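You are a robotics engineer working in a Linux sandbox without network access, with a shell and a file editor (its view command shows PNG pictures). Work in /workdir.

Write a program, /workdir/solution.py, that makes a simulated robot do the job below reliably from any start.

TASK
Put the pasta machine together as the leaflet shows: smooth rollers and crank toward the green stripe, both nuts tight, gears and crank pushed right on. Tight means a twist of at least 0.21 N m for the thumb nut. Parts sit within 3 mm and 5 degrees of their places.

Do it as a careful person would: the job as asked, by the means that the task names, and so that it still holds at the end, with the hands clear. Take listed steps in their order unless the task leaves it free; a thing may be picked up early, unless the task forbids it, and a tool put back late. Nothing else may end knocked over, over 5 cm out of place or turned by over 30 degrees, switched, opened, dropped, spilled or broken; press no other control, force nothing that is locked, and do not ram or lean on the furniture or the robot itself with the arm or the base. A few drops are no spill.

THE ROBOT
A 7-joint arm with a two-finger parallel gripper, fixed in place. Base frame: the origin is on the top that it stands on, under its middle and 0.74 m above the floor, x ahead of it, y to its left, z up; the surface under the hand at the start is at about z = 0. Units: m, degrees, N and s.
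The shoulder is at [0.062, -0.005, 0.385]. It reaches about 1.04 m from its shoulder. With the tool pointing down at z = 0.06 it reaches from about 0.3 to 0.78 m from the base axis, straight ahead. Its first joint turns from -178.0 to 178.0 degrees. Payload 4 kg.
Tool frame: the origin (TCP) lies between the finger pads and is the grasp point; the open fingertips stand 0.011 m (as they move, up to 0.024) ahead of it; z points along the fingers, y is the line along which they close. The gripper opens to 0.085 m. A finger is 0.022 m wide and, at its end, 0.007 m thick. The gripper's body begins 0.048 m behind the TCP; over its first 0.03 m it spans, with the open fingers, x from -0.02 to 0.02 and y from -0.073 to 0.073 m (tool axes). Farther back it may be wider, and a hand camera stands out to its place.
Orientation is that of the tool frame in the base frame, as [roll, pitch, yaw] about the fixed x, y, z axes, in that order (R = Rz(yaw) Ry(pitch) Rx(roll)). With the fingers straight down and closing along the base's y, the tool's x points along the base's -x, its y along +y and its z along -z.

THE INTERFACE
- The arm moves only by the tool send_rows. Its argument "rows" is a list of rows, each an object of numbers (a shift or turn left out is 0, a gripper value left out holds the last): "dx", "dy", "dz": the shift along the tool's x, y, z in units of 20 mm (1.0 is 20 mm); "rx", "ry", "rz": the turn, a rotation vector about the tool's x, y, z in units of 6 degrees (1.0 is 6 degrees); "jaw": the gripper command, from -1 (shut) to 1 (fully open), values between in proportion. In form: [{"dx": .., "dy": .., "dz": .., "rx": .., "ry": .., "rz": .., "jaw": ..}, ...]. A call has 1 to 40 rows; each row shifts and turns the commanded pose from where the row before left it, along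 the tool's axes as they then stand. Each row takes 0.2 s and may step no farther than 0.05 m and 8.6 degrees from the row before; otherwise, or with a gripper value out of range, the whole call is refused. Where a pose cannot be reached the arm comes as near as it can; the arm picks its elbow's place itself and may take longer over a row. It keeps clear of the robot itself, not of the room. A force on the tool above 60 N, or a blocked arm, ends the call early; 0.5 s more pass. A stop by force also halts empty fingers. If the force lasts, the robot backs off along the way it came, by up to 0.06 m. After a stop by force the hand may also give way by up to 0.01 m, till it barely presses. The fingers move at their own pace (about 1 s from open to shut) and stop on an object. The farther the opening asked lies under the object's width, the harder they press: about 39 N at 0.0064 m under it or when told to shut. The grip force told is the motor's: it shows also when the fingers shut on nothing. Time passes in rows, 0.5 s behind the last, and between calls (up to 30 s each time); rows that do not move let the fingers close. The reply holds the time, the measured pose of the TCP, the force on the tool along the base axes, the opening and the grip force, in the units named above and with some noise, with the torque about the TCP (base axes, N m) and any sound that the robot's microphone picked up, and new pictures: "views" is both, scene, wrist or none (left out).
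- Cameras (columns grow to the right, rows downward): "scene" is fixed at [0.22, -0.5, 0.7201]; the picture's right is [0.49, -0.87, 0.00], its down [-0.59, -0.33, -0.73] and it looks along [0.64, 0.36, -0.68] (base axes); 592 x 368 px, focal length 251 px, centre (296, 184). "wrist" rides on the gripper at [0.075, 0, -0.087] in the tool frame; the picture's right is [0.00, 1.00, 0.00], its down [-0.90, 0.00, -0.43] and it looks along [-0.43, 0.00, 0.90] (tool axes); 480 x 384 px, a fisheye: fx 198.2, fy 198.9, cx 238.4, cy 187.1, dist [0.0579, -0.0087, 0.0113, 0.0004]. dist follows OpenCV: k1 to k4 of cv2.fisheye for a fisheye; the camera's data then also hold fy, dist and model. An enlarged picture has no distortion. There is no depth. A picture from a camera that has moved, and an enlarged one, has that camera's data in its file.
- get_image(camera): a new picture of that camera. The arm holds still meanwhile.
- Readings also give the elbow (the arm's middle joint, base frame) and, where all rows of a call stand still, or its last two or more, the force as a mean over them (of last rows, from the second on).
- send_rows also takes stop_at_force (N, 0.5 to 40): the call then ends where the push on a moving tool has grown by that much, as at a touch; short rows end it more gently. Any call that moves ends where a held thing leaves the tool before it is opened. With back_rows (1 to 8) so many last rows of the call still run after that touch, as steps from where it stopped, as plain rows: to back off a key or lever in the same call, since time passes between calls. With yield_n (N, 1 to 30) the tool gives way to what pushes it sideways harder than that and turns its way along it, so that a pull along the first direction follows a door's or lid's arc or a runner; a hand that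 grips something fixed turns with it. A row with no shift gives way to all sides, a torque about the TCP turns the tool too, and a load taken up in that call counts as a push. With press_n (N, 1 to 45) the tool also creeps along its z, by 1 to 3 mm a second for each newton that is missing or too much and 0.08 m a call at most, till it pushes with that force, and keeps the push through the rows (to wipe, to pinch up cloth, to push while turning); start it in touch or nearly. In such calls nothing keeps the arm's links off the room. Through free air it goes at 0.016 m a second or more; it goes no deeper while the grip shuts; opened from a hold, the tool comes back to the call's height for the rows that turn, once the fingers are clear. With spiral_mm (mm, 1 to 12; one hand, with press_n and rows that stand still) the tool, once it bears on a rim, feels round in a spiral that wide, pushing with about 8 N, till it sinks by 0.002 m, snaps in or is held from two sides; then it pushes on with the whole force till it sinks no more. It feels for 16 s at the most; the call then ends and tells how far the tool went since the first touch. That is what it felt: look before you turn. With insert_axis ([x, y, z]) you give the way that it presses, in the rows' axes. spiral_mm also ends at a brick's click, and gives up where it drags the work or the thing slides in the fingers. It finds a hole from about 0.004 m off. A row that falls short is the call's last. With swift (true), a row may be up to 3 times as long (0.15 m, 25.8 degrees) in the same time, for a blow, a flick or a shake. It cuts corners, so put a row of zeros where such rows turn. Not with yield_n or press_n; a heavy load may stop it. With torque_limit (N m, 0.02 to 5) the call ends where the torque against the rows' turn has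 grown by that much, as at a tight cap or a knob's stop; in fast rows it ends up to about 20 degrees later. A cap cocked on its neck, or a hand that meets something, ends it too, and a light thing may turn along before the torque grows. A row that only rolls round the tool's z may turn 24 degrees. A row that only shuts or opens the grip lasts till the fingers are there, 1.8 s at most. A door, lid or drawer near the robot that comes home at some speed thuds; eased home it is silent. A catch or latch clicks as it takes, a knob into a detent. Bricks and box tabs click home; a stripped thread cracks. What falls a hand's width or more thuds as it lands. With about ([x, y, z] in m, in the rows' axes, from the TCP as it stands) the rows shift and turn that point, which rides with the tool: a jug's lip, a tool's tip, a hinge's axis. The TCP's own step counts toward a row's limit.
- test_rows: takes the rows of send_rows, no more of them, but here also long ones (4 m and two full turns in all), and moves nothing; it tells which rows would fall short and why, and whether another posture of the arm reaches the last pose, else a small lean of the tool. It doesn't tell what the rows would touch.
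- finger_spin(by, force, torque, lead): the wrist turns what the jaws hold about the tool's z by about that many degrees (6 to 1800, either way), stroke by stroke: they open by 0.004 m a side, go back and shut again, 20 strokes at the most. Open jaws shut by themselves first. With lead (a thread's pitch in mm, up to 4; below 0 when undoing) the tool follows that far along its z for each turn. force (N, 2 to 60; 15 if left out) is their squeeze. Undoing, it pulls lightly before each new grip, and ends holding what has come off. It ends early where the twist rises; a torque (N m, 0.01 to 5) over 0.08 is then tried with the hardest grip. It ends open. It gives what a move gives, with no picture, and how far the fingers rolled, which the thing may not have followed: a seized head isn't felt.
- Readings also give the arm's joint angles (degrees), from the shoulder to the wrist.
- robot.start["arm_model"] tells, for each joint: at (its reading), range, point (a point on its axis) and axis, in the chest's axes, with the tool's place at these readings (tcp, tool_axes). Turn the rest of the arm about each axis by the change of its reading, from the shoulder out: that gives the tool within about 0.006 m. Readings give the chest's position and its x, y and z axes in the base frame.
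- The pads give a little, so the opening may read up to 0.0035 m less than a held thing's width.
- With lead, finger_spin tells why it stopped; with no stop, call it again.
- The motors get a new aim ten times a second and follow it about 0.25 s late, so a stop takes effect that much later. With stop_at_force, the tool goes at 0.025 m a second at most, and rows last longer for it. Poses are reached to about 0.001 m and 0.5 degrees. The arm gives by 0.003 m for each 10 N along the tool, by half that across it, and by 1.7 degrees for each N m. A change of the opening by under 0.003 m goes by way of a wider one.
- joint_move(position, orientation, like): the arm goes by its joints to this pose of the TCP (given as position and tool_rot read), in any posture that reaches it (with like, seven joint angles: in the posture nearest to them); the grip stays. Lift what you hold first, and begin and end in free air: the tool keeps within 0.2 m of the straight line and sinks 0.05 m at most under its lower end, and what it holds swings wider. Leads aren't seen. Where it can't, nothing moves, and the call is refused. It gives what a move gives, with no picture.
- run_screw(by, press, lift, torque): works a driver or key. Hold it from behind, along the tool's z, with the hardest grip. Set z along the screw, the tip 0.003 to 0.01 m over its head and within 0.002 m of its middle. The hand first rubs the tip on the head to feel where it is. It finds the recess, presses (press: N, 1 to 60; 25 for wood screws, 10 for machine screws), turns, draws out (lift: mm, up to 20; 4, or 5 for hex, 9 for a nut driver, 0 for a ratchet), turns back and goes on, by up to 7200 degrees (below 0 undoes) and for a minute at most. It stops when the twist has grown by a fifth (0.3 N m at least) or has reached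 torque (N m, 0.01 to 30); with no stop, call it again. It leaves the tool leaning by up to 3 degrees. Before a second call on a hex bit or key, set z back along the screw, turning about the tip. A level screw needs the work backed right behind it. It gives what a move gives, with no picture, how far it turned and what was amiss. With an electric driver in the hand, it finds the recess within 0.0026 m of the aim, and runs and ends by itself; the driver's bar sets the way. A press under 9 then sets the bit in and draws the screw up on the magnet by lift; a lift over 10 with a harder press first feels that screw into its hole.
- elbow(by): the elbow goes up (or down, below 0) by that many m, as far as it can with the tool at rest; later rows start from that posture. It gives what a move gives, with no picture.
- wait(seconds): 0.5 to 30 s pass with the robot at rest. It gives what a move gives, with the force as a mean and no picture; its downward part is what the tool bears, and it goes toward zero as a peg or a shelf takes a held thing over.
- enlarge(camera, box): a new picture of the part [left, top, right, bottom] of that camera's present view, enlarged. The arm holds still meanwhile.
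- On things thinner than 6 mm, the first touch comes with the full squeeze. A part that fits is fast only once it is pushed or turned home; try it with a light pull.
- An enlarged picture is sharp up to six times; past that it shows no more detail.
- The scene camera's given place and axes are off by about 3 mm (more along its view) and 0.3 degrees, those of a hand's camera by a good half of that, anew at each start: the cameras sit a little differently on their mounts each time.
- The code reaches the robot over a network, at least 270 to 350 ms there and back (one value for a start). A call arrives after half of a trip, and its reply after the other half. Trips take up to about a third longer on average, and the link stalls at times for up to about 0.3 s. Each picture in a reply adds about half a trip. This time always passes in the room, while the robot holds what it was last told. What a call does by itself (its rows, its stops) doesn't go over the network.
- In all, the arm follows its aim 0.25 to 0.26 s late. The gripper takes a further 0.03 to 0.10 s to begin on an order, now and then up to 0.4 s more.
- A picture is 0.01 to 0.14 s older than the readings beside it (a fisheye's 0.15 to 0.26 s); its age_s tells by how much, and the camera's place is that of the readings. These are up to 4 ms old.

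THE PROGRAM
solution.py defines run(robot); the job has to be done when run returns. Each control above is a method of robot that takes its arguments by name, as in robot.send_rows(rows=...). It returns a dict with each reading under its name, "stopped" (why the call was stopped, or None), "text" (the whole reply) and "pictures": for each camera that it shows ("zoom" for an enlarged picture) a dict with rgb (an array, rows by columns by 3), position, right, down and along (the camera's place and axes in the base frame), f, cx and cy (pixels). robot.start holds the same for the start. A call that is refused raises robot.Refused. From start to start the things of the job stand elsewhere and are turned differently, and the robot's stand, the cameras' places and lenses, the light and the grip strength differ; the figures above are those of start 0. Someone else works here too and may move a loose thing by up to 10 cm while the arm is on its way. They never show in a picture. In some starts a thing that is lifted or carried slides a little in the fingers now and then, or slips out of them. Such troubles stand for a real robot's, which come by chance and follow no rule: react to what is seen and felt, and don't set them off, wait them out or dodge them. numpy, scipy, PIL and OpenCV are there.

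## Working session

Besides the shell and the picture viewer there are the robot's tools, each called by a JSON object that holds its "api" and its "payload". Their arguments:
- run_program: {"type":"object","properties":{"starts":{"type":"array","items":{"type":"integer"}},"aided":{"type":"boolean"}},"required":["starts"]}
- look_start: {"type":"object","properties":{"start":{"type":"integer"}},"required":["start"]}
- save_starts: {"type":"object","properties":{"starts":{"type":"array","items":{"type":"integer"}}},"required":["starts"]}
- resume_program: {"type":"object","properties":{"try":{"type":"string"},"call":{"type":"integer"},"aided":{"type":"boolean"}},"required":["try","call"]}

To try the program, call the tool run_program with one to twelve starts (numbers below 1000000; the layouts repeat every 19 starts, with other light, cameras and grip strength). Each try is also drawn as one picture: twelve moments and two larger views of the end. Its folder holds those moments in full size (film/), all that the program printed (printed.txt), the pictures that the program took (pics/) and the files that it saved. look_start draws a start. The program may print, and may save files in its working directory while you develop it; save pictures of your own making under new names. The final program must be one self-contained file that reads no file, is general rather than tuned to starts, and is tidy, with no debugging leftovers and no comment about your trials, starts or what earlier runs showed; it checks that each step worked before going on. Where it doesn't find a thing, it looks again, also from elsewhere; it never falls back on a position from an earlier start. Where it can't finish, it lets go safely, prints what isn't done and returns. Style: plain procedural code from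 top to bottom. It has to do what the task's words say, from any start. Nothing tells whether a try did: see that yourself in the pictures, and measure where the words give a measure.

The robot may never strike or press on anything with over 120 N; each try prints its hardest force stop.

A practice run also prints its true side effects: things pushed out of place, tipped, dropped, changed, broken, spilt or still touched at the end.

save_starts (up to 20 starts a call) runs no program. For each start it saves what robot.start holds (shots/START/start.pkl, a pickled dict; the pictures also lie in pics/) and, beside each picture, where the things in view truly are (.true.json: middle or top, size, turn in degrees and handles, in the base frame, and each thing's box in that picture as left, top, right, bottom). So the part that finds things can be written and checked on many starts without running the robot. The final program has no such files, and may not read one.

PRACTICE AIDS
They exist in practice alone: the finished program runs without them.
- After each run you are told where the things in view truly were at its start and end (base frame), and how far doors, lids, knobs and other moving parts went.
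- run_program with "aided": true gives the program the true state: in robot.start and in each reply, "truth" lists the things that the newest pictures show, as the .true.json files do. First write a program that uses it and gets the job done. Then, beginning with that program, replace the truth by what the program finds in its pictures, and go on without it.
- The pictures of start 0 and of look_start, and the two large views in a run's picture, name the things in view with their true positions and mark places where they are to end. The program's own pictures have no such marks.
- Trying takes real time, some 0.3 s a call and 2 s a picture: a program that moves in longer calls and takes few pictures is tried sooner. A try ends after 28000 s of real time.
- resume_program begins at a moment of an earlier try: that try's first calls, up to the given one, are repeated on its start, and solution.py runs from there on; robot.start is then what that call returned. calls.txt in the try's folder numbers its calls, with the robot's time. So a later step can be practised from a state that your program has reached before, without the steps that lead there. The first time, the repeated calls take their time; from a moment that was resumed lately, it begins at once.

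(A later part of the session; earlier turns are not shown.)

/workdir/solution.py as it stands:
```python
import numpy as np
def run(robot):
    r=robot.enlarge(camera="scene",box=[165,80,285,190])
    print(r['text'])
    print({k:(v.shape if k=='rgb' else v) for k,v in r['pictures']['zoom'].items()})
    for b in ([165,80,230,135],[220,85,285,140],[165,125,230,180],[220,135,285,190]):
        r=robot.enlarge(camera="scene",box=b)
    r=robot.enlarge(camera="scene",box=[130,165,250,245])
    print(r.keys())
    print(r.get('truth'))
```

View /workdir/runs/003_start14/film.png

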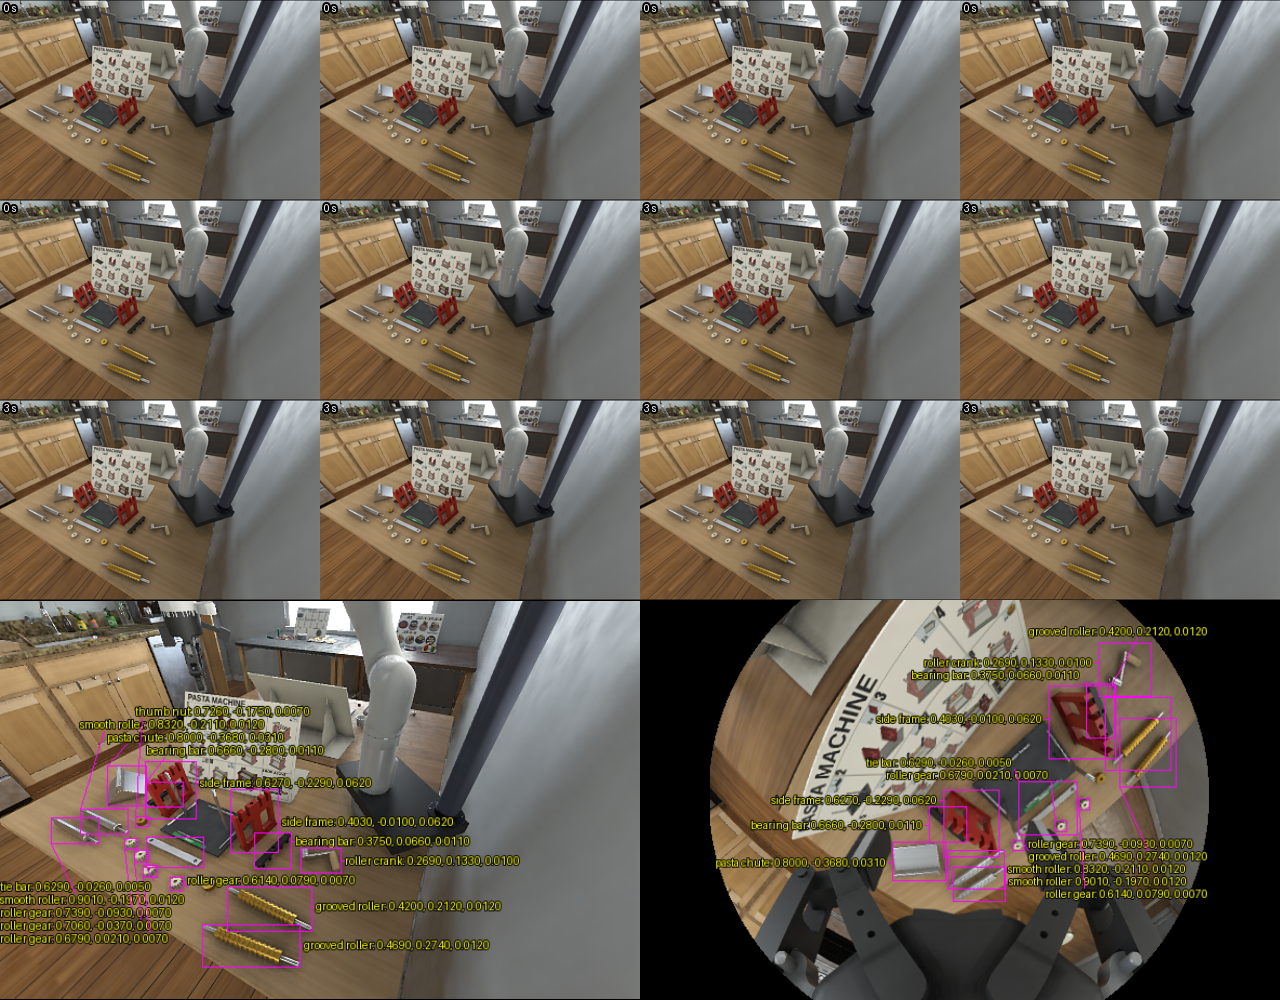

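```bash
cd /workdir; python3 - <<'E'
import cv2,numpy as np
d='runs/003_start14/pics/'
ims=[cv2.imread(d+f'00{i}_zoom.png') for i in range(1,7)]
o=np.vstack([np.hstack(ims[1:3]),np.hstack(ims[3:5]),np.hstack([ims[0],ims[5]])])
cv2.imwrite('tmp/a.png',cv2.resize(o,None,fx=1.4,fy=1.4,interpolation=cv2.INTER_CUBIC))
E
```

```text
(no output)
```

View /workdir/tmp/a.png

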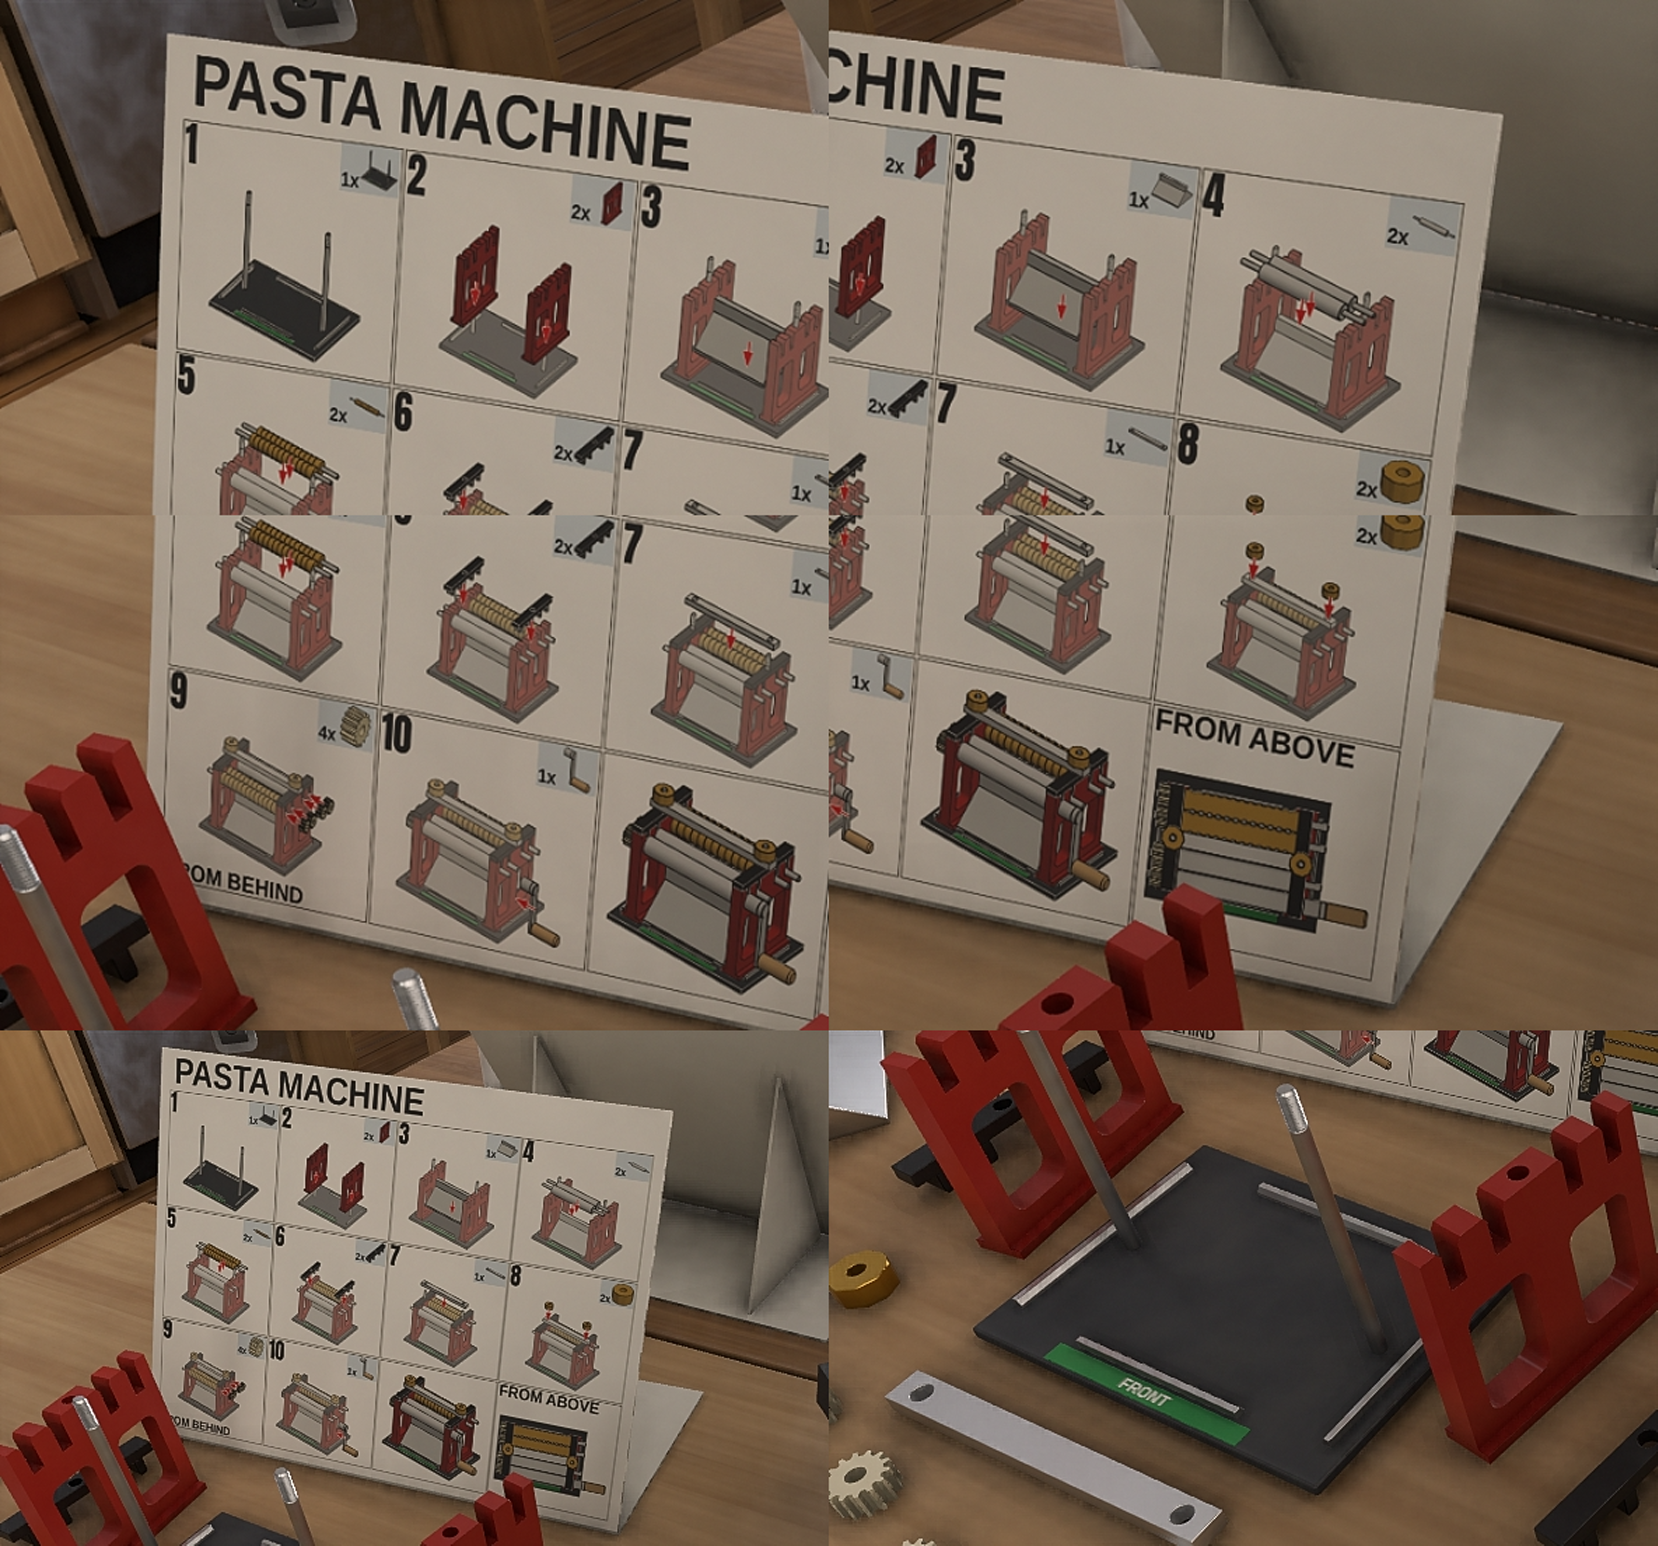

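```bash
cd /workdir
cat > xlib.py <<'E'
import numpy as np, cv2, pickle, json
from scipy.spatial.transform import Rotation as Rot
CAM_P=np.array([0.075,0,-0.087])
CAM_R=np.array([[0,1,0],[-0.9021,0,-0.4315],[-0.4315,0,0.9021]]).T  # columns right, down, along in tool
S={}
def log(*a):
    with open('log.txt','a') as f: print(*a,file=f)
def note(r):
    if 'position' in r:
        S['r']=r; S['p']=np.array(r['position']); S['R']=Rot.from_euler('xyz',r['tool_rot'],degrees=True).as_matrix()
    return r
def begin(robot):
    S['robot']=robot; note(robot.start); S['cp']=S['p'].copy(); S['cR']=S['R'].copy(); S['n']=0; S['pics']={}
def down(yaw):
    return Rot.from_euler('xyz',[180,0,180+yaw],degrees=True).as_matrix()
def rows_to(p,R,step=0.04,turn=8.0):
    p0,R0=S['cp'],S['cR']
    rv=Rot.from_matrix(R0.T@R).as_rotvec()
    n=int(max(1,np.ceil(np.linalg.norm(p-p0)/step),np.ceil(np.degrees(np.linalg.norm(rv))/turn)))
    rows=[]
    for i in range(n):
        Ri=R0@Rot.from_rotvec(rv*i/n).as_matrix()
        d=Ri.T@(p-p0)/n/0.02; w=np.degrees(rv)/n/6
        rows.append(dict(dx=d[0],dy=d[1],dz=d[2],rx=w[0],ry=w[1],rz=w[2]))
    return [{k:float(v) for k,v in r.items()} for r in rows]
def go(p,R=None,step=0.04,turn=8.0,**kw):
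    p=np.array(p,float); R=S['cR'] if R is None else R
    rows=rows_to(p,R,step,turn)
    for i in range(0,len(rows),40):
        r=note(S['robot'].send_rows(rows=rows[i:i+40],**kw))
        if r['stopped']: break
    err=S['p']-p; ae=np.degrees(Rot.from_matrix(S['R']@R.T).as_rotvec())
    log('go',np.round(p,4),'err',np.round(err*1000,1),np.round(ae,2),'F',r['contact_force'],r['stopped'],r['joint angles'])
    if r['stopped'] or np.linalg.norm(err)>0.004: S['cp'],S['cR']=S['p'].copy(),S['R'].copy(); log(r['text'])
    else: S['cp'],S['cR']=p,R
    return r
def jaw(v,n=1):
    r=note(S['robot'].send_rows(rows=[{'jaw':float(v)}]*n)); log('jaw',v,r['finger_gap'],r['grasp_force'],r['position'],r['contact_force']); return r
def cam_pose(target,dist,az,el):
    # camera looks at target, heading az (deg), pitched down by el
    a,e=np.radians(az),np.radians(el)
    along=np.array([np.cos(a)*np.cos(e),np.sin(a)*np.cos(e),-np.sin(e)])
    right=np.array([np.sin(a),-np.cos(a),0]); dn=np.cross(along,right)
    return along,right,dn
def fish(P,pic):
    d=np.asarray(P,float)-pic['position']; x,y,z=d@pic['right'],d@pic['down'],d@pic['along']
    r=np.hypot(x,y)+1e-12; t=np.arctan2(r,z); k=pic['dist']
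    td=t*(1+k[0]*t**2+k[1]*t**4+k[2]*t**6+k[3]*t**8)
    return np.array([pic['cx']+pic['f']*td*x/r,pic['cy']+pic['fy']*td*y/r])
def wcam():
    pic=dict(S['robot'].start['pictures']['wrist']); A=S['R']@CAM_R
    pic.update(position=S['p']+S['R']@CAM_P,right=A[:,0],down=A[:,1],along=A[:,2]); return pic
def zoom(P,w,name):
    u,v=fish(P,wcam()); h=w*0.8
    box=[int(round(u-w/2)),int(round(v-h/2)),int(round(u+w/2)),int(round(v+h/2))]
    try: r=S['robot'].enlarge(camera='wrist',box=box)
    except S['robot'].Refused as e: log('refused',name,box,e); return
    pic=r['pictures']['zoom']; pic['tp']=S['p']; pic['tR']=S['R']; pic['box']=box
    S['pics'][name]=pic; log('zoom',name,box,{k:np.round(v,4).tolist() for k,v in pic.items() if k in('position','along','right','f','cx','cy')},pic['rgb'].shape)
    return pic
def snap(name):
    r=S['robot'].get_image(camera='wrist'); pic=r['pictures']['wrist']; pic['tp']=S['p']; pic['tR']=S['R']; S['pics'][name]=pic; return pic
def save(): pickle.dump(S['pics'],open('pics.pkl','wb'))
def view(target,dist,R):
    # put the camera so that its axis meets the target at this distance
    return go(np.array(target)-R@(CAM_R[:,2]*dist+CAM_P),R)
def tilt(R,deg): return R@Rot.from_euler('y',deg,degrees=True).as_matrix()
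def things(robot,name): return [t for t in robot.start['truth'] if t['name']==name]
E
cat > mk.sh <<'E'
#!/bin/bash
cat "$@" > solution.py
E
chmod +x mk.sh
cat > e1.py <<'E'
def run(robot):
    begin(robot)
    M=np.array([0.52,-0.115,0]); ex=np.array([-0.707,0.707,0]); ey=np.array([-0.707,-0.707,0]); ez=np.array([0,0,1.])
    log(robot.start['text'])
    # leaflet
    go([0.6,-0.08,0.36],down(-45))
    go([0.56,-0.08,0.33],down(-135))
    snap('leaf0')
    L=M+ey*0.27+ez*0.15
    R=tilt(down(-135),0)
    go(M+ey*0.06+ez*0.26,R); snap('leaf1')
    pic=S['pics']['leaf1']
    k=0
    for v in (60,110,160,210):
        for u in (140,205,270,335):
            r=robot.enlarge(camera='wrist',box=[u-45,v-36,u+45,v+36]); S['pics']['L%d'%k]=r['pictures']['zoom']; k+=1
    log(r['text'])
    go([0.56,-0.08,0.33],down(-135))
    go([0.56,-0.08,0.33],down(-45))
    for i,yaw in enumerate((-45,45)):
        view(M+ez*0.05,0.36,tilt(down(yaw),15)); snap('base%d'%i); zoom(M+ez*0.03,160,'basez%d'%i)
    for name,dist,w in (('roller gear',0.2,80),('roller crank',0.25,110),('grooved roller',0.25,190),('bearing bar',0.3,100),('thumb nut',0.3,80)):
        t=things(robot,name)[-1]; c=np.array(t['centre'])
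        go([S['cp'][0],S['cp'][1],0.25])
        for i,yaw in enumerate((-45,45)):
            R=down(yaw); p=c-R@(CAM_R[:,2]*dist+CAM_P)
            go([p[0],p[1],0.25],R)
            p[2]=max(p[2],0.16 if name!='roller gear' and name!='grooved roller' else 0.1)
            go(p,R); zoom(c,w,name+str(i))
            if name=='grooved roller':
                a=np.radians(t['yaw']); d=np.array([np.cos(a),np.sin(a),0])
                zoom(c+d*0.09,80,name+'a'+str(i)); zoom(c-d*0.09,80,name+'b'+str(i))
            go([p[0],p[1],0.25],R)
    save()
E
./mk.sh xlib.py e1.py
```

```text
(no output)
```

{"api": "run_program", "payload": {"starts": [14], "aided": true}}

```text
start 14: the program ran to its end; ended at 91 s after 78 calls; force stops 0; side effects: none; picture: runs/004_start14/film.png
truly, at the start (base frame, m): side frame middle [0.627, -0.229, 0.062], turned 142.0 degrees; bearing bar middle [0.666, -0.28, 0.011], turned 133.0 degrees; side frame middle [0.403, -0.01, 0.062], turned 127.0 degrees; bearing bar middle [0.375, 0.066, 0.011], turned 126.0 degrees; pasta chute middle [0.8, -0.368, 0.031], turned -81.0 degrees; smooth roller middle [0.901, -0.197, 0.012], turned 45.0 degrees; roller gear middle [0.739, -0.093, 0.007], turned 129.0 degrees; smooth roller middle [0.832, -0.211, 0.012], turned 45.0 degrees; roller gear middle [0.706, -0.037, 0.007], turned -107.0 degrees; grooved roller middle [0.469, 0.274, 0.012], turned 52.0 degrees; roller gear middle [0.679, 0.021, 0.007], turned 172.0 degrees; grooved roller middle [0.42, 0.212, 0.012], turned 46.0 degrees; roller gear middle [0.614, 0.079, 0.007], turned -124.0 degrees; tie bar middle [0.629, -0.026, 0.005], turned 136.0 degrees; roller crank middle [0.269, 0.133, 0.01],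 turned 171.0 degrees; thumb nut middle [0.726, -0.175, 0.007], turned 138.0 degrees
truly, at the end (base frame, m): side frame middle [0.627, -0.229, 0.062], turned 142.0 degrees; bearing bar middle [0.666, -0.28, 0.011], turned 133.0 degrees; side frame middle [0.403, -0.01, 0.062], turned 127.0 degrees; bearing bar middle [0.375, 0.066, 0.011], turned 126.0 degrees; pasta chute middle [0.8, -0.368, 0.031], turned -81.0 degrees; smooth roller middle [0.901, -0.197, 0.012], turned 45.0 degrees; roller gear middle [0.739, -0.093, 0.007], turned 129.0 degrees; smooth roller middle [0.832, -0.211, 0.012], turned 45.0 degrees; roller gear middle [0.706, -0.037, 0.007], turned -107.0 degrees; grooved roller middle [0.469, 0.274, 0.012], turned 52.0 degrees; roller gear middle [0.679, 0.021, 0.007], turned 172.0 degrees; grooved roller middle [0.42, 0.212, 0.012], turned 46.0 degrees; roller gear middle [0.614, 0.079, 0.007], turned -124.0 degrees; tie bar middle [0.629, -0.026, 0.005], turned 136.0 degrees; roller crank middle [0.269, 0.133, 0.01], turned 171.0 degrees; thumb nut middle [0.726, -0.175, 0.007], turned 138.0 degrees
```

```bash
cd /workdir; ls runs/004_start14; cut -c1-230 runs/004_start14/log.txt | sed -n '12,45p'; cat > mont.py <<'E'
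import pickle,sys,cv2,numpy as np,glob,fnmatch
run=sorted(glob.glob('runs/%s*'%sys.argv[1]))[0]
P=pickle.load(open(run+'/pics.pkl','rb'))
cols=int(sys.argv[2]); sc=float(sys.argv[3])
names=[n for pat in sys.argv[4:] for n in P if fnmatch.fnmatch(n,pat)]
ims=[]
for n in names:
    im=cv2.resize(P[n]['rgb'][:,:,::-1],(int(480*sc),int(384*sc)),interpolation=cv2.INTER_CUBIC if sc>1 else cv2.INTER_AREA); cv2.putText(im,n,(5,15),0,0.5,(0,255,255),1); ims.append(im)
while len(ims)%cols: ims.append(np.zeros_like(ims[0]))
cv2.imwrite('tmp/a.png',np.vstack([np.hstack(ims[j:j+cols]) for j in range(0,len(ims),cols)]))
E
python3 mont.py 004 4 1 'L*'
```

```text
calls.txt
film
film.png
log.txt
pics
pics.pkl
printed.txt
solution.py
go [ 0.6  -0.08  0.36] err [-0.1  0.  -0.7] [-0.    0.14  0.1 ] F [0.0, 0.0, -0.7] None [25.2, 61.5, 98.8, 68.7, -65.4, 107.5, -175.3]
go [ 0.56 -0.08  0.33] err [36.9 -0.8 27.7] [-0.11  0.   85.9 ] F [0.0, -0.9, 1.0] None [23.6, 69.4, 112.8, 69.8, -76.6, 117.4, -175.3]
time_s: 4.0
position: [0.5969, -0.0808, 0.3577]
tool_rot: [180.0, 0.1, 130.9]
contact_force: [0.0, -0.9, 1.0]
wrist_torque: [0.02, -0.01, 0.02]
finger_gap: 0.0852
grasp_force: 0.0
joint angles: [23.6, 69.4, 112.8, 69.8, -76.6, 117.4, -175.3]
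elbow: [0.4265, 0.1456, 0.5283]
out of reach, approached as far as the arm can: row 1 (row 1: joint 6, 7 at its end (1 is at the shoulder); short by 0.001 m and 3.0 degrees)
joints allow a turn about the tool's z of: [0.0, -360.0]
chest position: [-0.0, -0.0, 0.3849]
chest axes: [[1.0, 0.0, 0.0], [0.0, 1.0, 0.0], [0.0, 0.0, 1.0]]
go [ 0.4776 -0.1574  0.26  ] err [117.2  75.8  96.4] [-0.   -0.11 85.2 ] F [0.6, -0.6, 0.4] None [23.7, 69.4, 112.8, 70.5, -76.4, 117.3, -175.6]
time_s: 5.5
position: [0.5948, -0.0816, 0.3564]
tool_rot: [179.9, 0.0, 130.2]
contact_force: [0.6, -0.6, 0.4]
wrist_torque: [-0.03, 0.0, -0.03]
finger_gap: 0.0852
grasp_force: 0.0
joint angles: [23.7, 69.4, 112.8, 70.5, -76.4, 117.3, -175.6]
elbow: [0.4266, 0.1438, 0.5272]
out of reach, approached as far as the arm can: row 1 (row 1: joint 6, 7 at its end (1 is at the shoulder); short by 0.012 m and 7.0 degrees)
joints allow a turn about the tool's z of: [0.0, -360.0]
chest position: [-0.0, -0.0, 0.3849]
chest axes: [[1.0, 0.0, 0.0], [0.0, 1.0, 0.0], [0.0, 0.0, 1.0]]
4.08 times; it has an f, cx and cy of its own
go [ 0.56 -0.08  0.33] err [33.7 -1.9 25.7] [-0.34 -0.31 84.7 ] F [0.3, -0.5, 0.1] None [24.0, 69.5, 113.0, 71.3, -76.4, 117.0, -175.5]
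time_s: 14.7
position: [0.5937, -0.0819, 0.3557]
tool_rot: [179.7, 0.3, 129.7]
```

View /workdir/tmp/a.png

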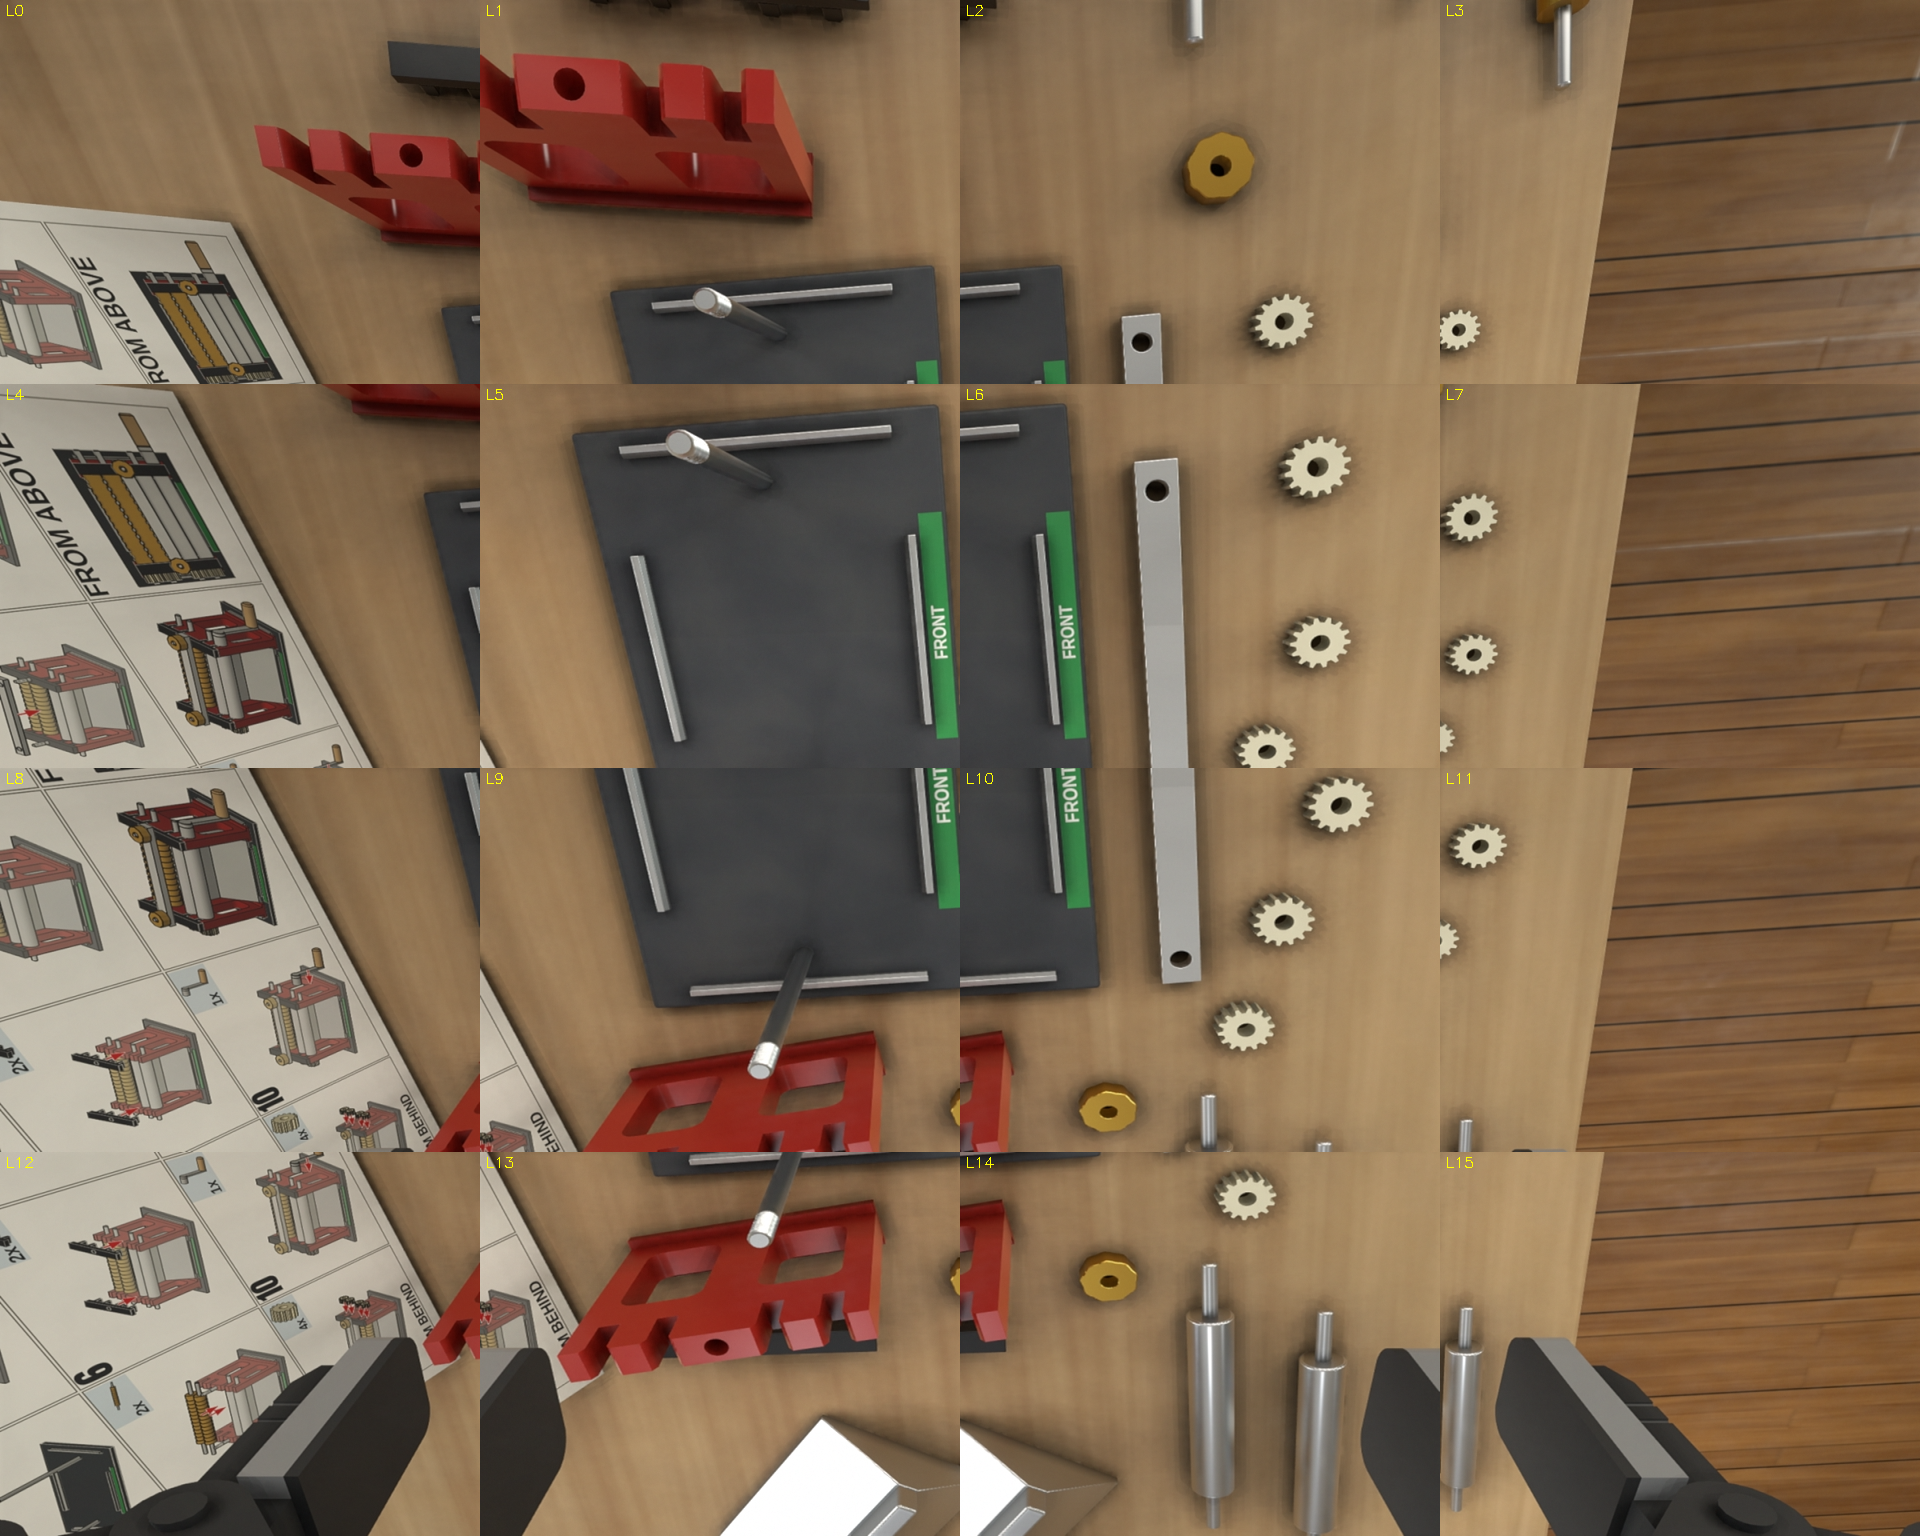

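```bash
cd /workdir; sed -n '1,11p' runs/004_start14/log.txt | grep joint;  grep -E '^(go|zoom)' runs/004_start14/log.txt | cut -c1-210 | sed -n '5,16p'; python3 mont.py 004 4 0.9 'roller*' 'groo*' 'bear*' 
```

```text
joint angles: [-20.4, 24.9, 19.0, 85.7, -8.3, 70.7, -139.5]
go [ 0.56 -0.08  0.33] err [ 0.9 -0.7  0.1] [-0.   -0.28  0.  ] F [-0.1, -1.0, 0.0] None [29.0, 67.4, 107.7, 82.0, -69.1, 109.2, -164.8]
go [ 0.5086 -0.1036  0.3004] err [ 0.7 -0.3 -0.4] [ 0.14 -0.14  0.05] F [-0.4, -0.7, 0.6] None [19.6, 61.3, 89.7, 80.5, -57.2, 108.7, -162.2]
zoom basez0 [158, 121, 318, 249] {'position': [0.4744, -0.0686, 0.4036], 'right': [0.7062, 0.708, 0.0005], 'along': [0.1301, -0.129, -0.983], 'f': 549.4, 'cx': 241.2, 'cy': 246.5} (480, 480, 3)
go [ 0.5086 -0.1264  0.3004] err [ 0.1 -0.3 -0. ] [-0.14  0.28  0.07] F [0.0, -0.8, -0.5] None [29.6, 50.5, 75.1, 84.7, -33.4, 81.9, -90.4]
zoom basez1 [158, 122, 318, 250] {'position': [0.4745, -0.1616, 0.4038], 'right': [-0.7063, 0.7081, -0.0001], 'along': [0.1249, 0.1244, -0.9843], 'f': 549.8, 'cx': 241.0, 'cy': 243.4} (480, 480, 3)
go [ 0.5086 -0.1264  0.25  ] err [-0.1 -0.5 -1.1] [-0.21  0.35 -0.13] F [-1.0, 0.4, 0.0] None [29.2, 54.4, 72.8, 88.9, -37.2, 76.1, -89.2]
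go [0.606 0.087 0.25 ] err [ -9.3 -18.1  -0.2] [-0.03  1.49  7.51] F [-0.4, -0.6, 0.1] None [39.8, 83.8, 115.8, 79.4, -87.1, 117.5, -175.6]
go [0.606  0.087  0.1004] err [ -9.6 -18.1 137.3] [-0.14  1.05  7.5 ] F [-0.2, -0.6, -0.6] None [40.0, 85.6, 116.5, 80.8, -88.7, 117.4, -175.2]
zoom roller gear0 [212, 119, 292, 183] {'position': [0.5388, 0.115, 0.325], 'right': [0.6086, 0.7934, -0.0149], 'along': [0.3242, -0.2658, -0.9078], 'f': 1132.0, 'cx': 156.4, 'cy': 456.0} (480, 480, 3)
go [0.606 0.087 0.25 ] err [ -9.7 -18.  -12.3] [-0.14  1.05  7.5 ] F [-0.2, -0.9, 0.1] None [40.0, 85.6, 116.4, 80.8, -88.7, 117.4, -175.2]
go [0.606 0.071 0.25 ] err [-0.1 -0.3  0.3] [ 0.21  0.35 -0.2 ] F [-0.7, 0.3, 0.7] None [42.7, 67.5, 90.5, 78.7, -67.9, 95.1, -98.2]
go [0.606  0.071  0.1004] err [-0.7 -1.1  0.2] [ 0.14  0.42 -0.2 ] F [-0.6, -0.7, 0.3] None [42.7, 79.8, 82.3, 85.3, -79.0, 83.8, -93.9]
```

View /workdir/tmp/a.png

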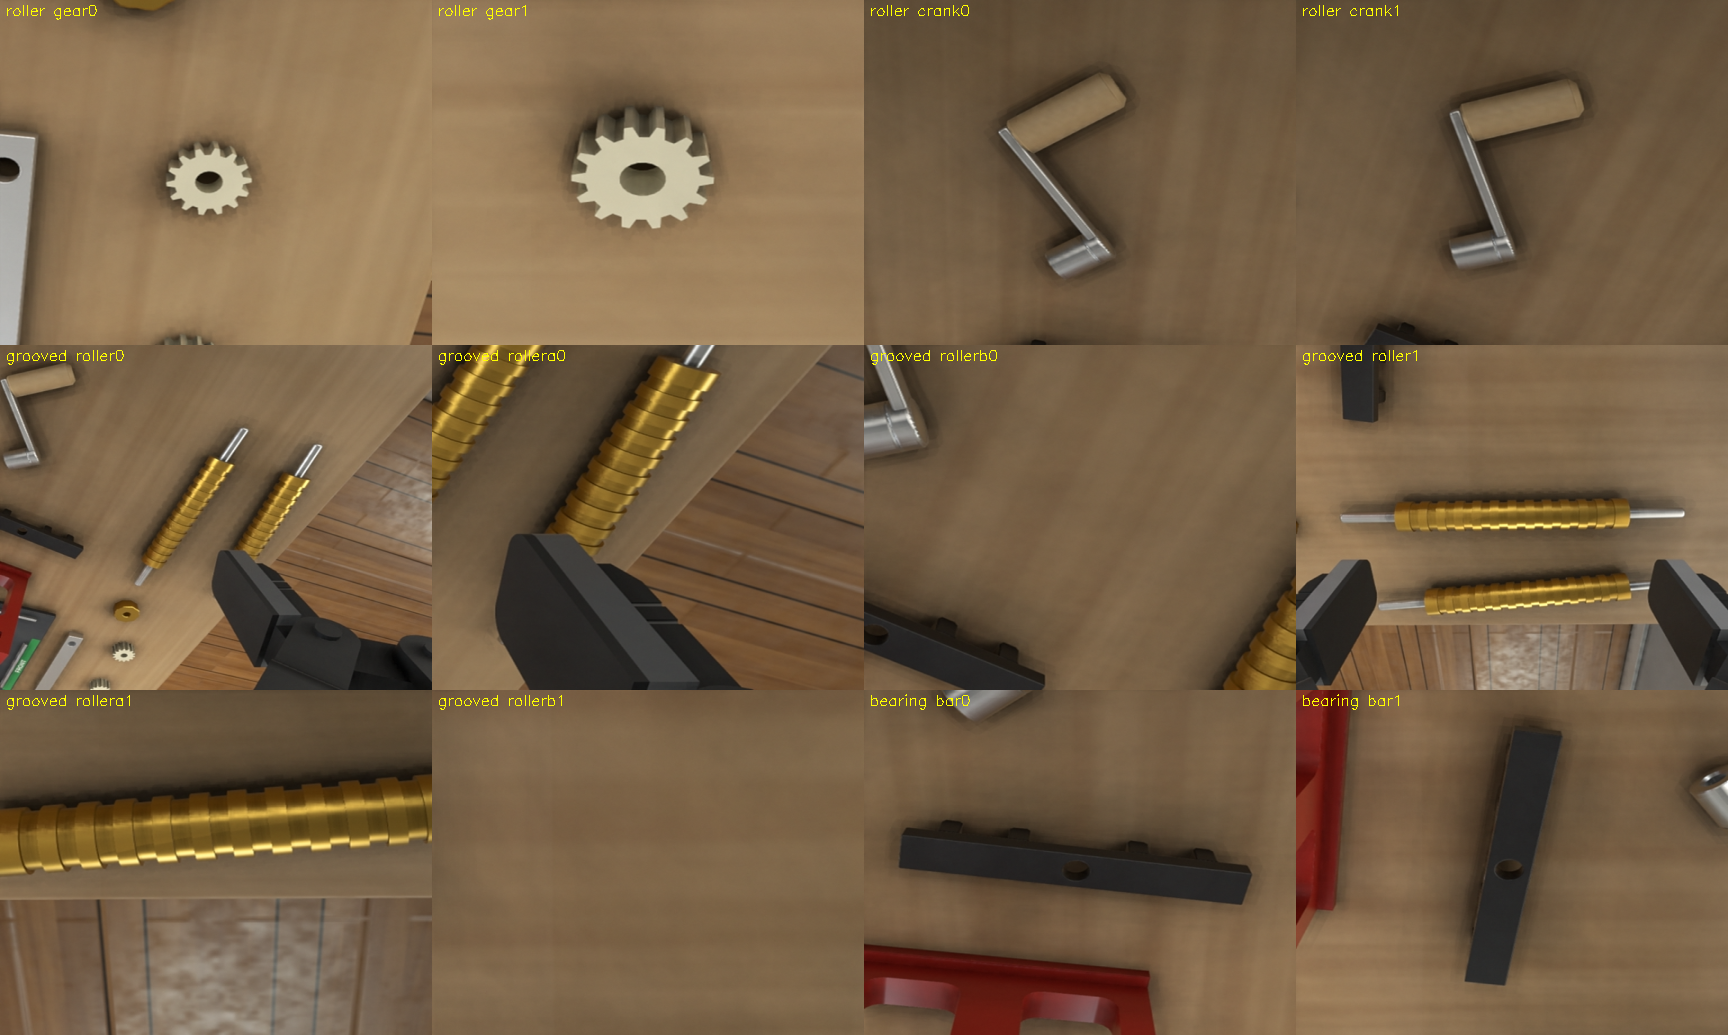

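```bash
cd /workdir; sed -i 's/(int(480\*sc),int(384\*sc))/(int(480*sc),int(480*sc))/' mont.py
cat > kin.py <<'E'
def rot(axis,deg):
    x,y,z=axis; a=np.radians(deg); c,s=np.cos(a),np.sin(a); C=1-c
    return np.array([[c+x*x*C,x*y*C-z*s,x*z*C+y*s],[y*x*C+z*s,c+y*y*C,y*z*C-x*s],[z*x*C-y*s,z*y*C+x*s,c+z*z*C]])
ARM={}
def arm_init(start):
    m=start['arm_model']; chest=np.array(start['chest position'])
    ARM['at']=np.array(m['at']); ARM['range']=np.array(m['range'])
    ARM['point']=np.array(m['point'])+chest
    ax=np.array(m['axis']); ARM['axis']=ax/np.linalg.norm(ax,axis=1)[:,None]
    ARM['tcp']=np.array(m['tcp'])+chest; ARM['tool']=Rot.from_matrix(np.array(m['tool_axes']).T).as_matrix()
def fk(q):
    R=np.eye(3); t=np.zeros(3); pts=[]; axes=[]
    for i in range(7):
        pts.append(R@ARM['point'][i]+t); axes.append(R@ARM['axis'][i])
        Q=rot(ARM['axis'][i],q[i]-ARM['at'][i]); t=t+R@(ARM['point'][i]-Q@ARM['point'][i]); R=R@Q
    return R@ARM['tcp']+t,R@ARM['tool'],np.array(pts),np.array(axes)
def ik(p,R,j3=0.0):
    w=p-R[:,2]*0.31; az=np.degrees(np.arctan2(w[1],w[0]-0.06))
    d=np.linalg.norm(w-ARM['point'][1])
    if d>0.732: return None
    j4=180-np.degrees(np.arccos((0.4208**2+0.3143**2-d*d)/(2*0.4208*0.3143)))
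    el=np.degrees(np.arcsin((w[2]-ARM['point'][1][2])/d))
    j2=90-el-np.degrees(np.arccos((0.4208**2+d*d-0.3143**2)/(2*0.4208*d)))
    q=np.array([az,j2,j3,j4,0,np.clip(180-j2-j4,20,110),0.])
    R0=fk(q)[1]; M=R0.T@R; q[6]=-np.degrees(np.arctan2(M[1,0]-M[0,1],M[0,0]+M[1,1]))
    free=[0,1,3,4,5,6]
    for it in range(40):
        pp,RR,pts,axes=fk(q)
        e=np.r_[p-pp,0.3*Rot.from_matrix(R@RR.T).as_rotvec()]
        if np.linalg.norm(e)<1e-4: return (q+180)%360-180
        J=np.hstack([np.cross(axes,pp-pts),0.3*axes]).T[:,free]
        dq=np.degrees(np.linalg.solve(J.T@J+1e-5*np.eye(6),J.T@e))
        q[free]+=dq*min(1,25/np.abs(dq).max())
    return None
def margin(q):
    return -99 if q is None else min((q-ARM['range'][:,0]).min(),(ARM['range'][:,1]-q).min())
def jgo(p,R):
    p=np.array(p,float); q=ik(p,R)
    if margin(q)<3: log('no ik',p,q); return None
    try: r=note(S['robot'].joint_move(position=p.tolist(),orientation=Rot.from_matrix(R).as_euler('xyz',degrees=True).tolist(),like=q.tolist()))
    except S['robot'].Refused as e: log('jgo refused',p,e); return None
    log('jgo',np.round(p,4),'err',np.round((S['p']-p)*1000,1),np.round(np.degrees(Rot.from_matrix(S['R']@R.T).as_rotvec()),2),np.round(q),r['joint angles'],r['time_s'],r['stopped'])
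    S['cp'],S['cR']=p,R
    return r
E
cat > t1.py <<'E'
exec(open('xlib.py').read()); exec(open('kin.py').read())
import glob
for i in range(19):
    s=pickle.load(open(f'shots/{i}/start.pkl','rb'))
    pic=s['pictures']['scene']
    im=pic['rgb'].astype(int)
    T=json.load(open(f'shots/{i}/pics/000_scene.true.json'))['things']
    fr=[np.array(t['centre'][:2]) for t in T if t['name']=='side frame']
    c=(fr[0]+fr[1])/2
    # rectified top view at z=0.008
    g=np.arange(-0.2,0.2,0.001); X,Y=np.meshgrid(g,g); P=np.stack([X+c[0],Y+c[1],0*X+0.008],-1)-pic['position']
    z=P@pic['along']; u=pic['cx']+pic['f']*(P@pic['right'])/z-0.5; v=pic['cy']+pic['f']*(P@pic['down'])/z-0.5
    top=cv2.remap(pic['rgb'],u.astype('f'),v.astype('f'),cv2.INTER_LINEAR).astype(float)
    gr=np.clip(top[...,1]-np.maximum(top[...,0],top[...,2])-12,0,99)
    if gr.sum()==0: print(i,'no green'); continue
    gx,gy=(gr*X).sum()/gr.sum(),(gr*Y).sum()/gr.sum()
    C=np.cov(np.stack([X.ravel(),Y.ravel()]),aweights=gr.ravel()); ex=np.linalg.eigh(C)[1][:,1]
    cr=[np.array(t['centre'][:2]) for t in T if t['name']=='roller crank'][0]
    if (cr-c)@ex<0: ex=-ex
    ey=np.array([-ex[1],ex[0]]); M=c+[gx,gy]+ey*0.066
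    def L(p): d=np.array(p[:2])-M; return np.round([d@ex,d@ey],3)
    yaw=np.degrees(np.arctan2(ex[1],ex[0]))
    print(i,'M',np.round(M,3),'yaw %.0f'%yaw,'robot',L([0.06,0]),'maxr',max((round(float(np.hypot(t['centre'][0]-0.06,t['centre'][1])),3),t['name']) for t in T),'minr',min((round(float(np.hypot(t['centre'][0]-0.06,t['centre'][1])),3),t['name']) for t in T))
    pickle.dump((M,yaw,T),open(f'tmp/lay{i}.pkl','wb'))
E
python3 t1.py
cat > t2.py <<'E'
import pickle,numpy as np,cv2
ims=[]
col={'side frame':(0,0,255),'bearing bar':(0,0,0),'pasta chute':(150,150,150),'smooth roller':(255,100,0),'grooved roller':(0,180,230),'roller gear':(0,150,0),'tie bar':(200,0,200),'roller crank':(0,80,140),'thumb nut':(0,140,255)}
for i in range(19):
    try: M,yaw,T=pickle.load(open(f'tmp/lay{i}.pkl','rb'))
    except: continue
    im=np.full((250,400,3),255,np.uint8); s=330
    a=np.radians(yaw); ex=np.array([np.cos(a),np.sin(a)]); ey=np.array([-ex[1],ex[0]])
    def px(p): d=np.array(p[:2])-M; return (200+s*d@ex,150-s*d@ey)
    def rect(c,w,h,y,k): cv2.fillPoly(im,[np.int32(cv2.boxPoints((px(c),(w*s,h*s),-(y-yaw))))],k)
    rect(M,0.2,0.15,yaw,(90,90,90)); cv2.circle(im,tuple(int(v) for v in px([0.06,0])),15,(0,0,0),2); cv2.circle(im,tuple(int(v) for v in px([0.06,0])),int(0.72*s),(0,0,0),1)
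    for t in T:
        w,h=t['size'][:2]
        if 'roller' in t['name'] and t['size'][2]>0.2: w,h=0.024,0.216
        if t['name']=='roller crank': w,h=0.09,0.078
        rect(t['centre'],w,h,t['yaw'],col[t['name']])
    cv2.putText(im,str(i),(5,20),0,0.7,(0,0,0),2); cv2.rectangle(im,(0,0),(399,249),(0,0,0)); ims.append(im)
while len(ims)%4: ims.append(ims[0]*0)
cv2.imwrite('tmp/a.png',np.vstack([np.hstack(ims[j:j+4]) for j in range(0,len(ims),4)]))
E
python3 t2.py
```

```text
0 M [ 0.477 -0.094] yaw 135 robot [0.361 0.228] maxr (0.83, 'pasta chute') minr (0.183, 'roller crank')
1 M [0.468 0.091] yaw 45 robot [-0.352  0.226] maxr (0.765, 'grooved roller') minr (0.164, 'bearing bar')
2 M [0.542 0.086] yaw 45 robot [-0.402  0.279] maxr (0.843, 'grooved roller') minr (0.251, 'bearing bar')
3 M [ 0.543 -0.097] yaw 135 robot [0.41  0.273] maxr (0.839, 'smooth roller') minr (0.214, 'roller crank')
4 M [ 0.541 -0.089] yaw 135 robot [0.402 0.278] maxr (0.851, 'tie bar') minr (0.272, 'roller crank')
5 M [0.542 0.092] yaw 45 robot [-0.407  0.275] maxr (0.858, 'grooved roller') minr (0.224, 'pasta chute')
6 M [ 0.551 -0.101] yaw 135 robot [0.418 0.277] maxr (0.845, 'smooth roller') minr (0.151, 'roller crank')
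7 M [ 0.537 -0.089] yaw 135 robot [0.4   0.276] maxr (0.814, 'smooth roller') minr (0.233, 'roller crank')
8 M [ 0.551 -0.11 ] yaw 135 robot [0.426 0.269] maxr (0.832, 'smooth roller') minr (0.221, 'roller crank')
9 M [0.417 0.317] yaw -180 robot [0.359 0.314] maxr (0.832, 'smooth roller') minr (0.292, 'roller crank')
10 M [0.546 0.174] yaw 45 robot [-0.467  0.221] maxr (0.826, 'grooved roller') minr (0.168, 'pasta chute')
11 M [0.541 0.09 ] yaw 46 robot [-0.401  0.28 ] maxr (0.831, 'grooved roller') minr (0.201, 'pasta chute')
12 M [0.533 0.092] yaw 45 robot [-0.401  0.267] maxr (0.803, 'grooved roller') minr (0.182, 'pasta chute')
13 M [0.47  0.121] yaw 180 robot [0.409 0.124] maxr (0.76, 'smooth roller') minr (0.158, 'roller crank')
14 M [ 0.546 -0.096] yaw 135 robot [0.41  0.277] maxr (0.864, 'smooth roller') minr (0.248, 'roller crank')
15 M [ 0.525 -0.062] yaw 135 robot [0.371 0.287] maxr (0.814, 'pasta chute') minr (0.231, 'bearing bar')
16 M [ 0.546 -0.103] yaw 135 robot [0.415 0.273] maxr (0.849, 'smooth roller') minr (0.29, 'roller crank')
17 M [0.536 0.097] yaw 45 robot [-0.407  0.264] maxr (0.861, 'grooved roller') minr (0.211, 'pasta chute')
18 M [0.543 0.091] yaw 45 robot [-0.405  0.278] maxr (0.866, 'grooved roller') minr (0.162, 'pasta chute')
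```

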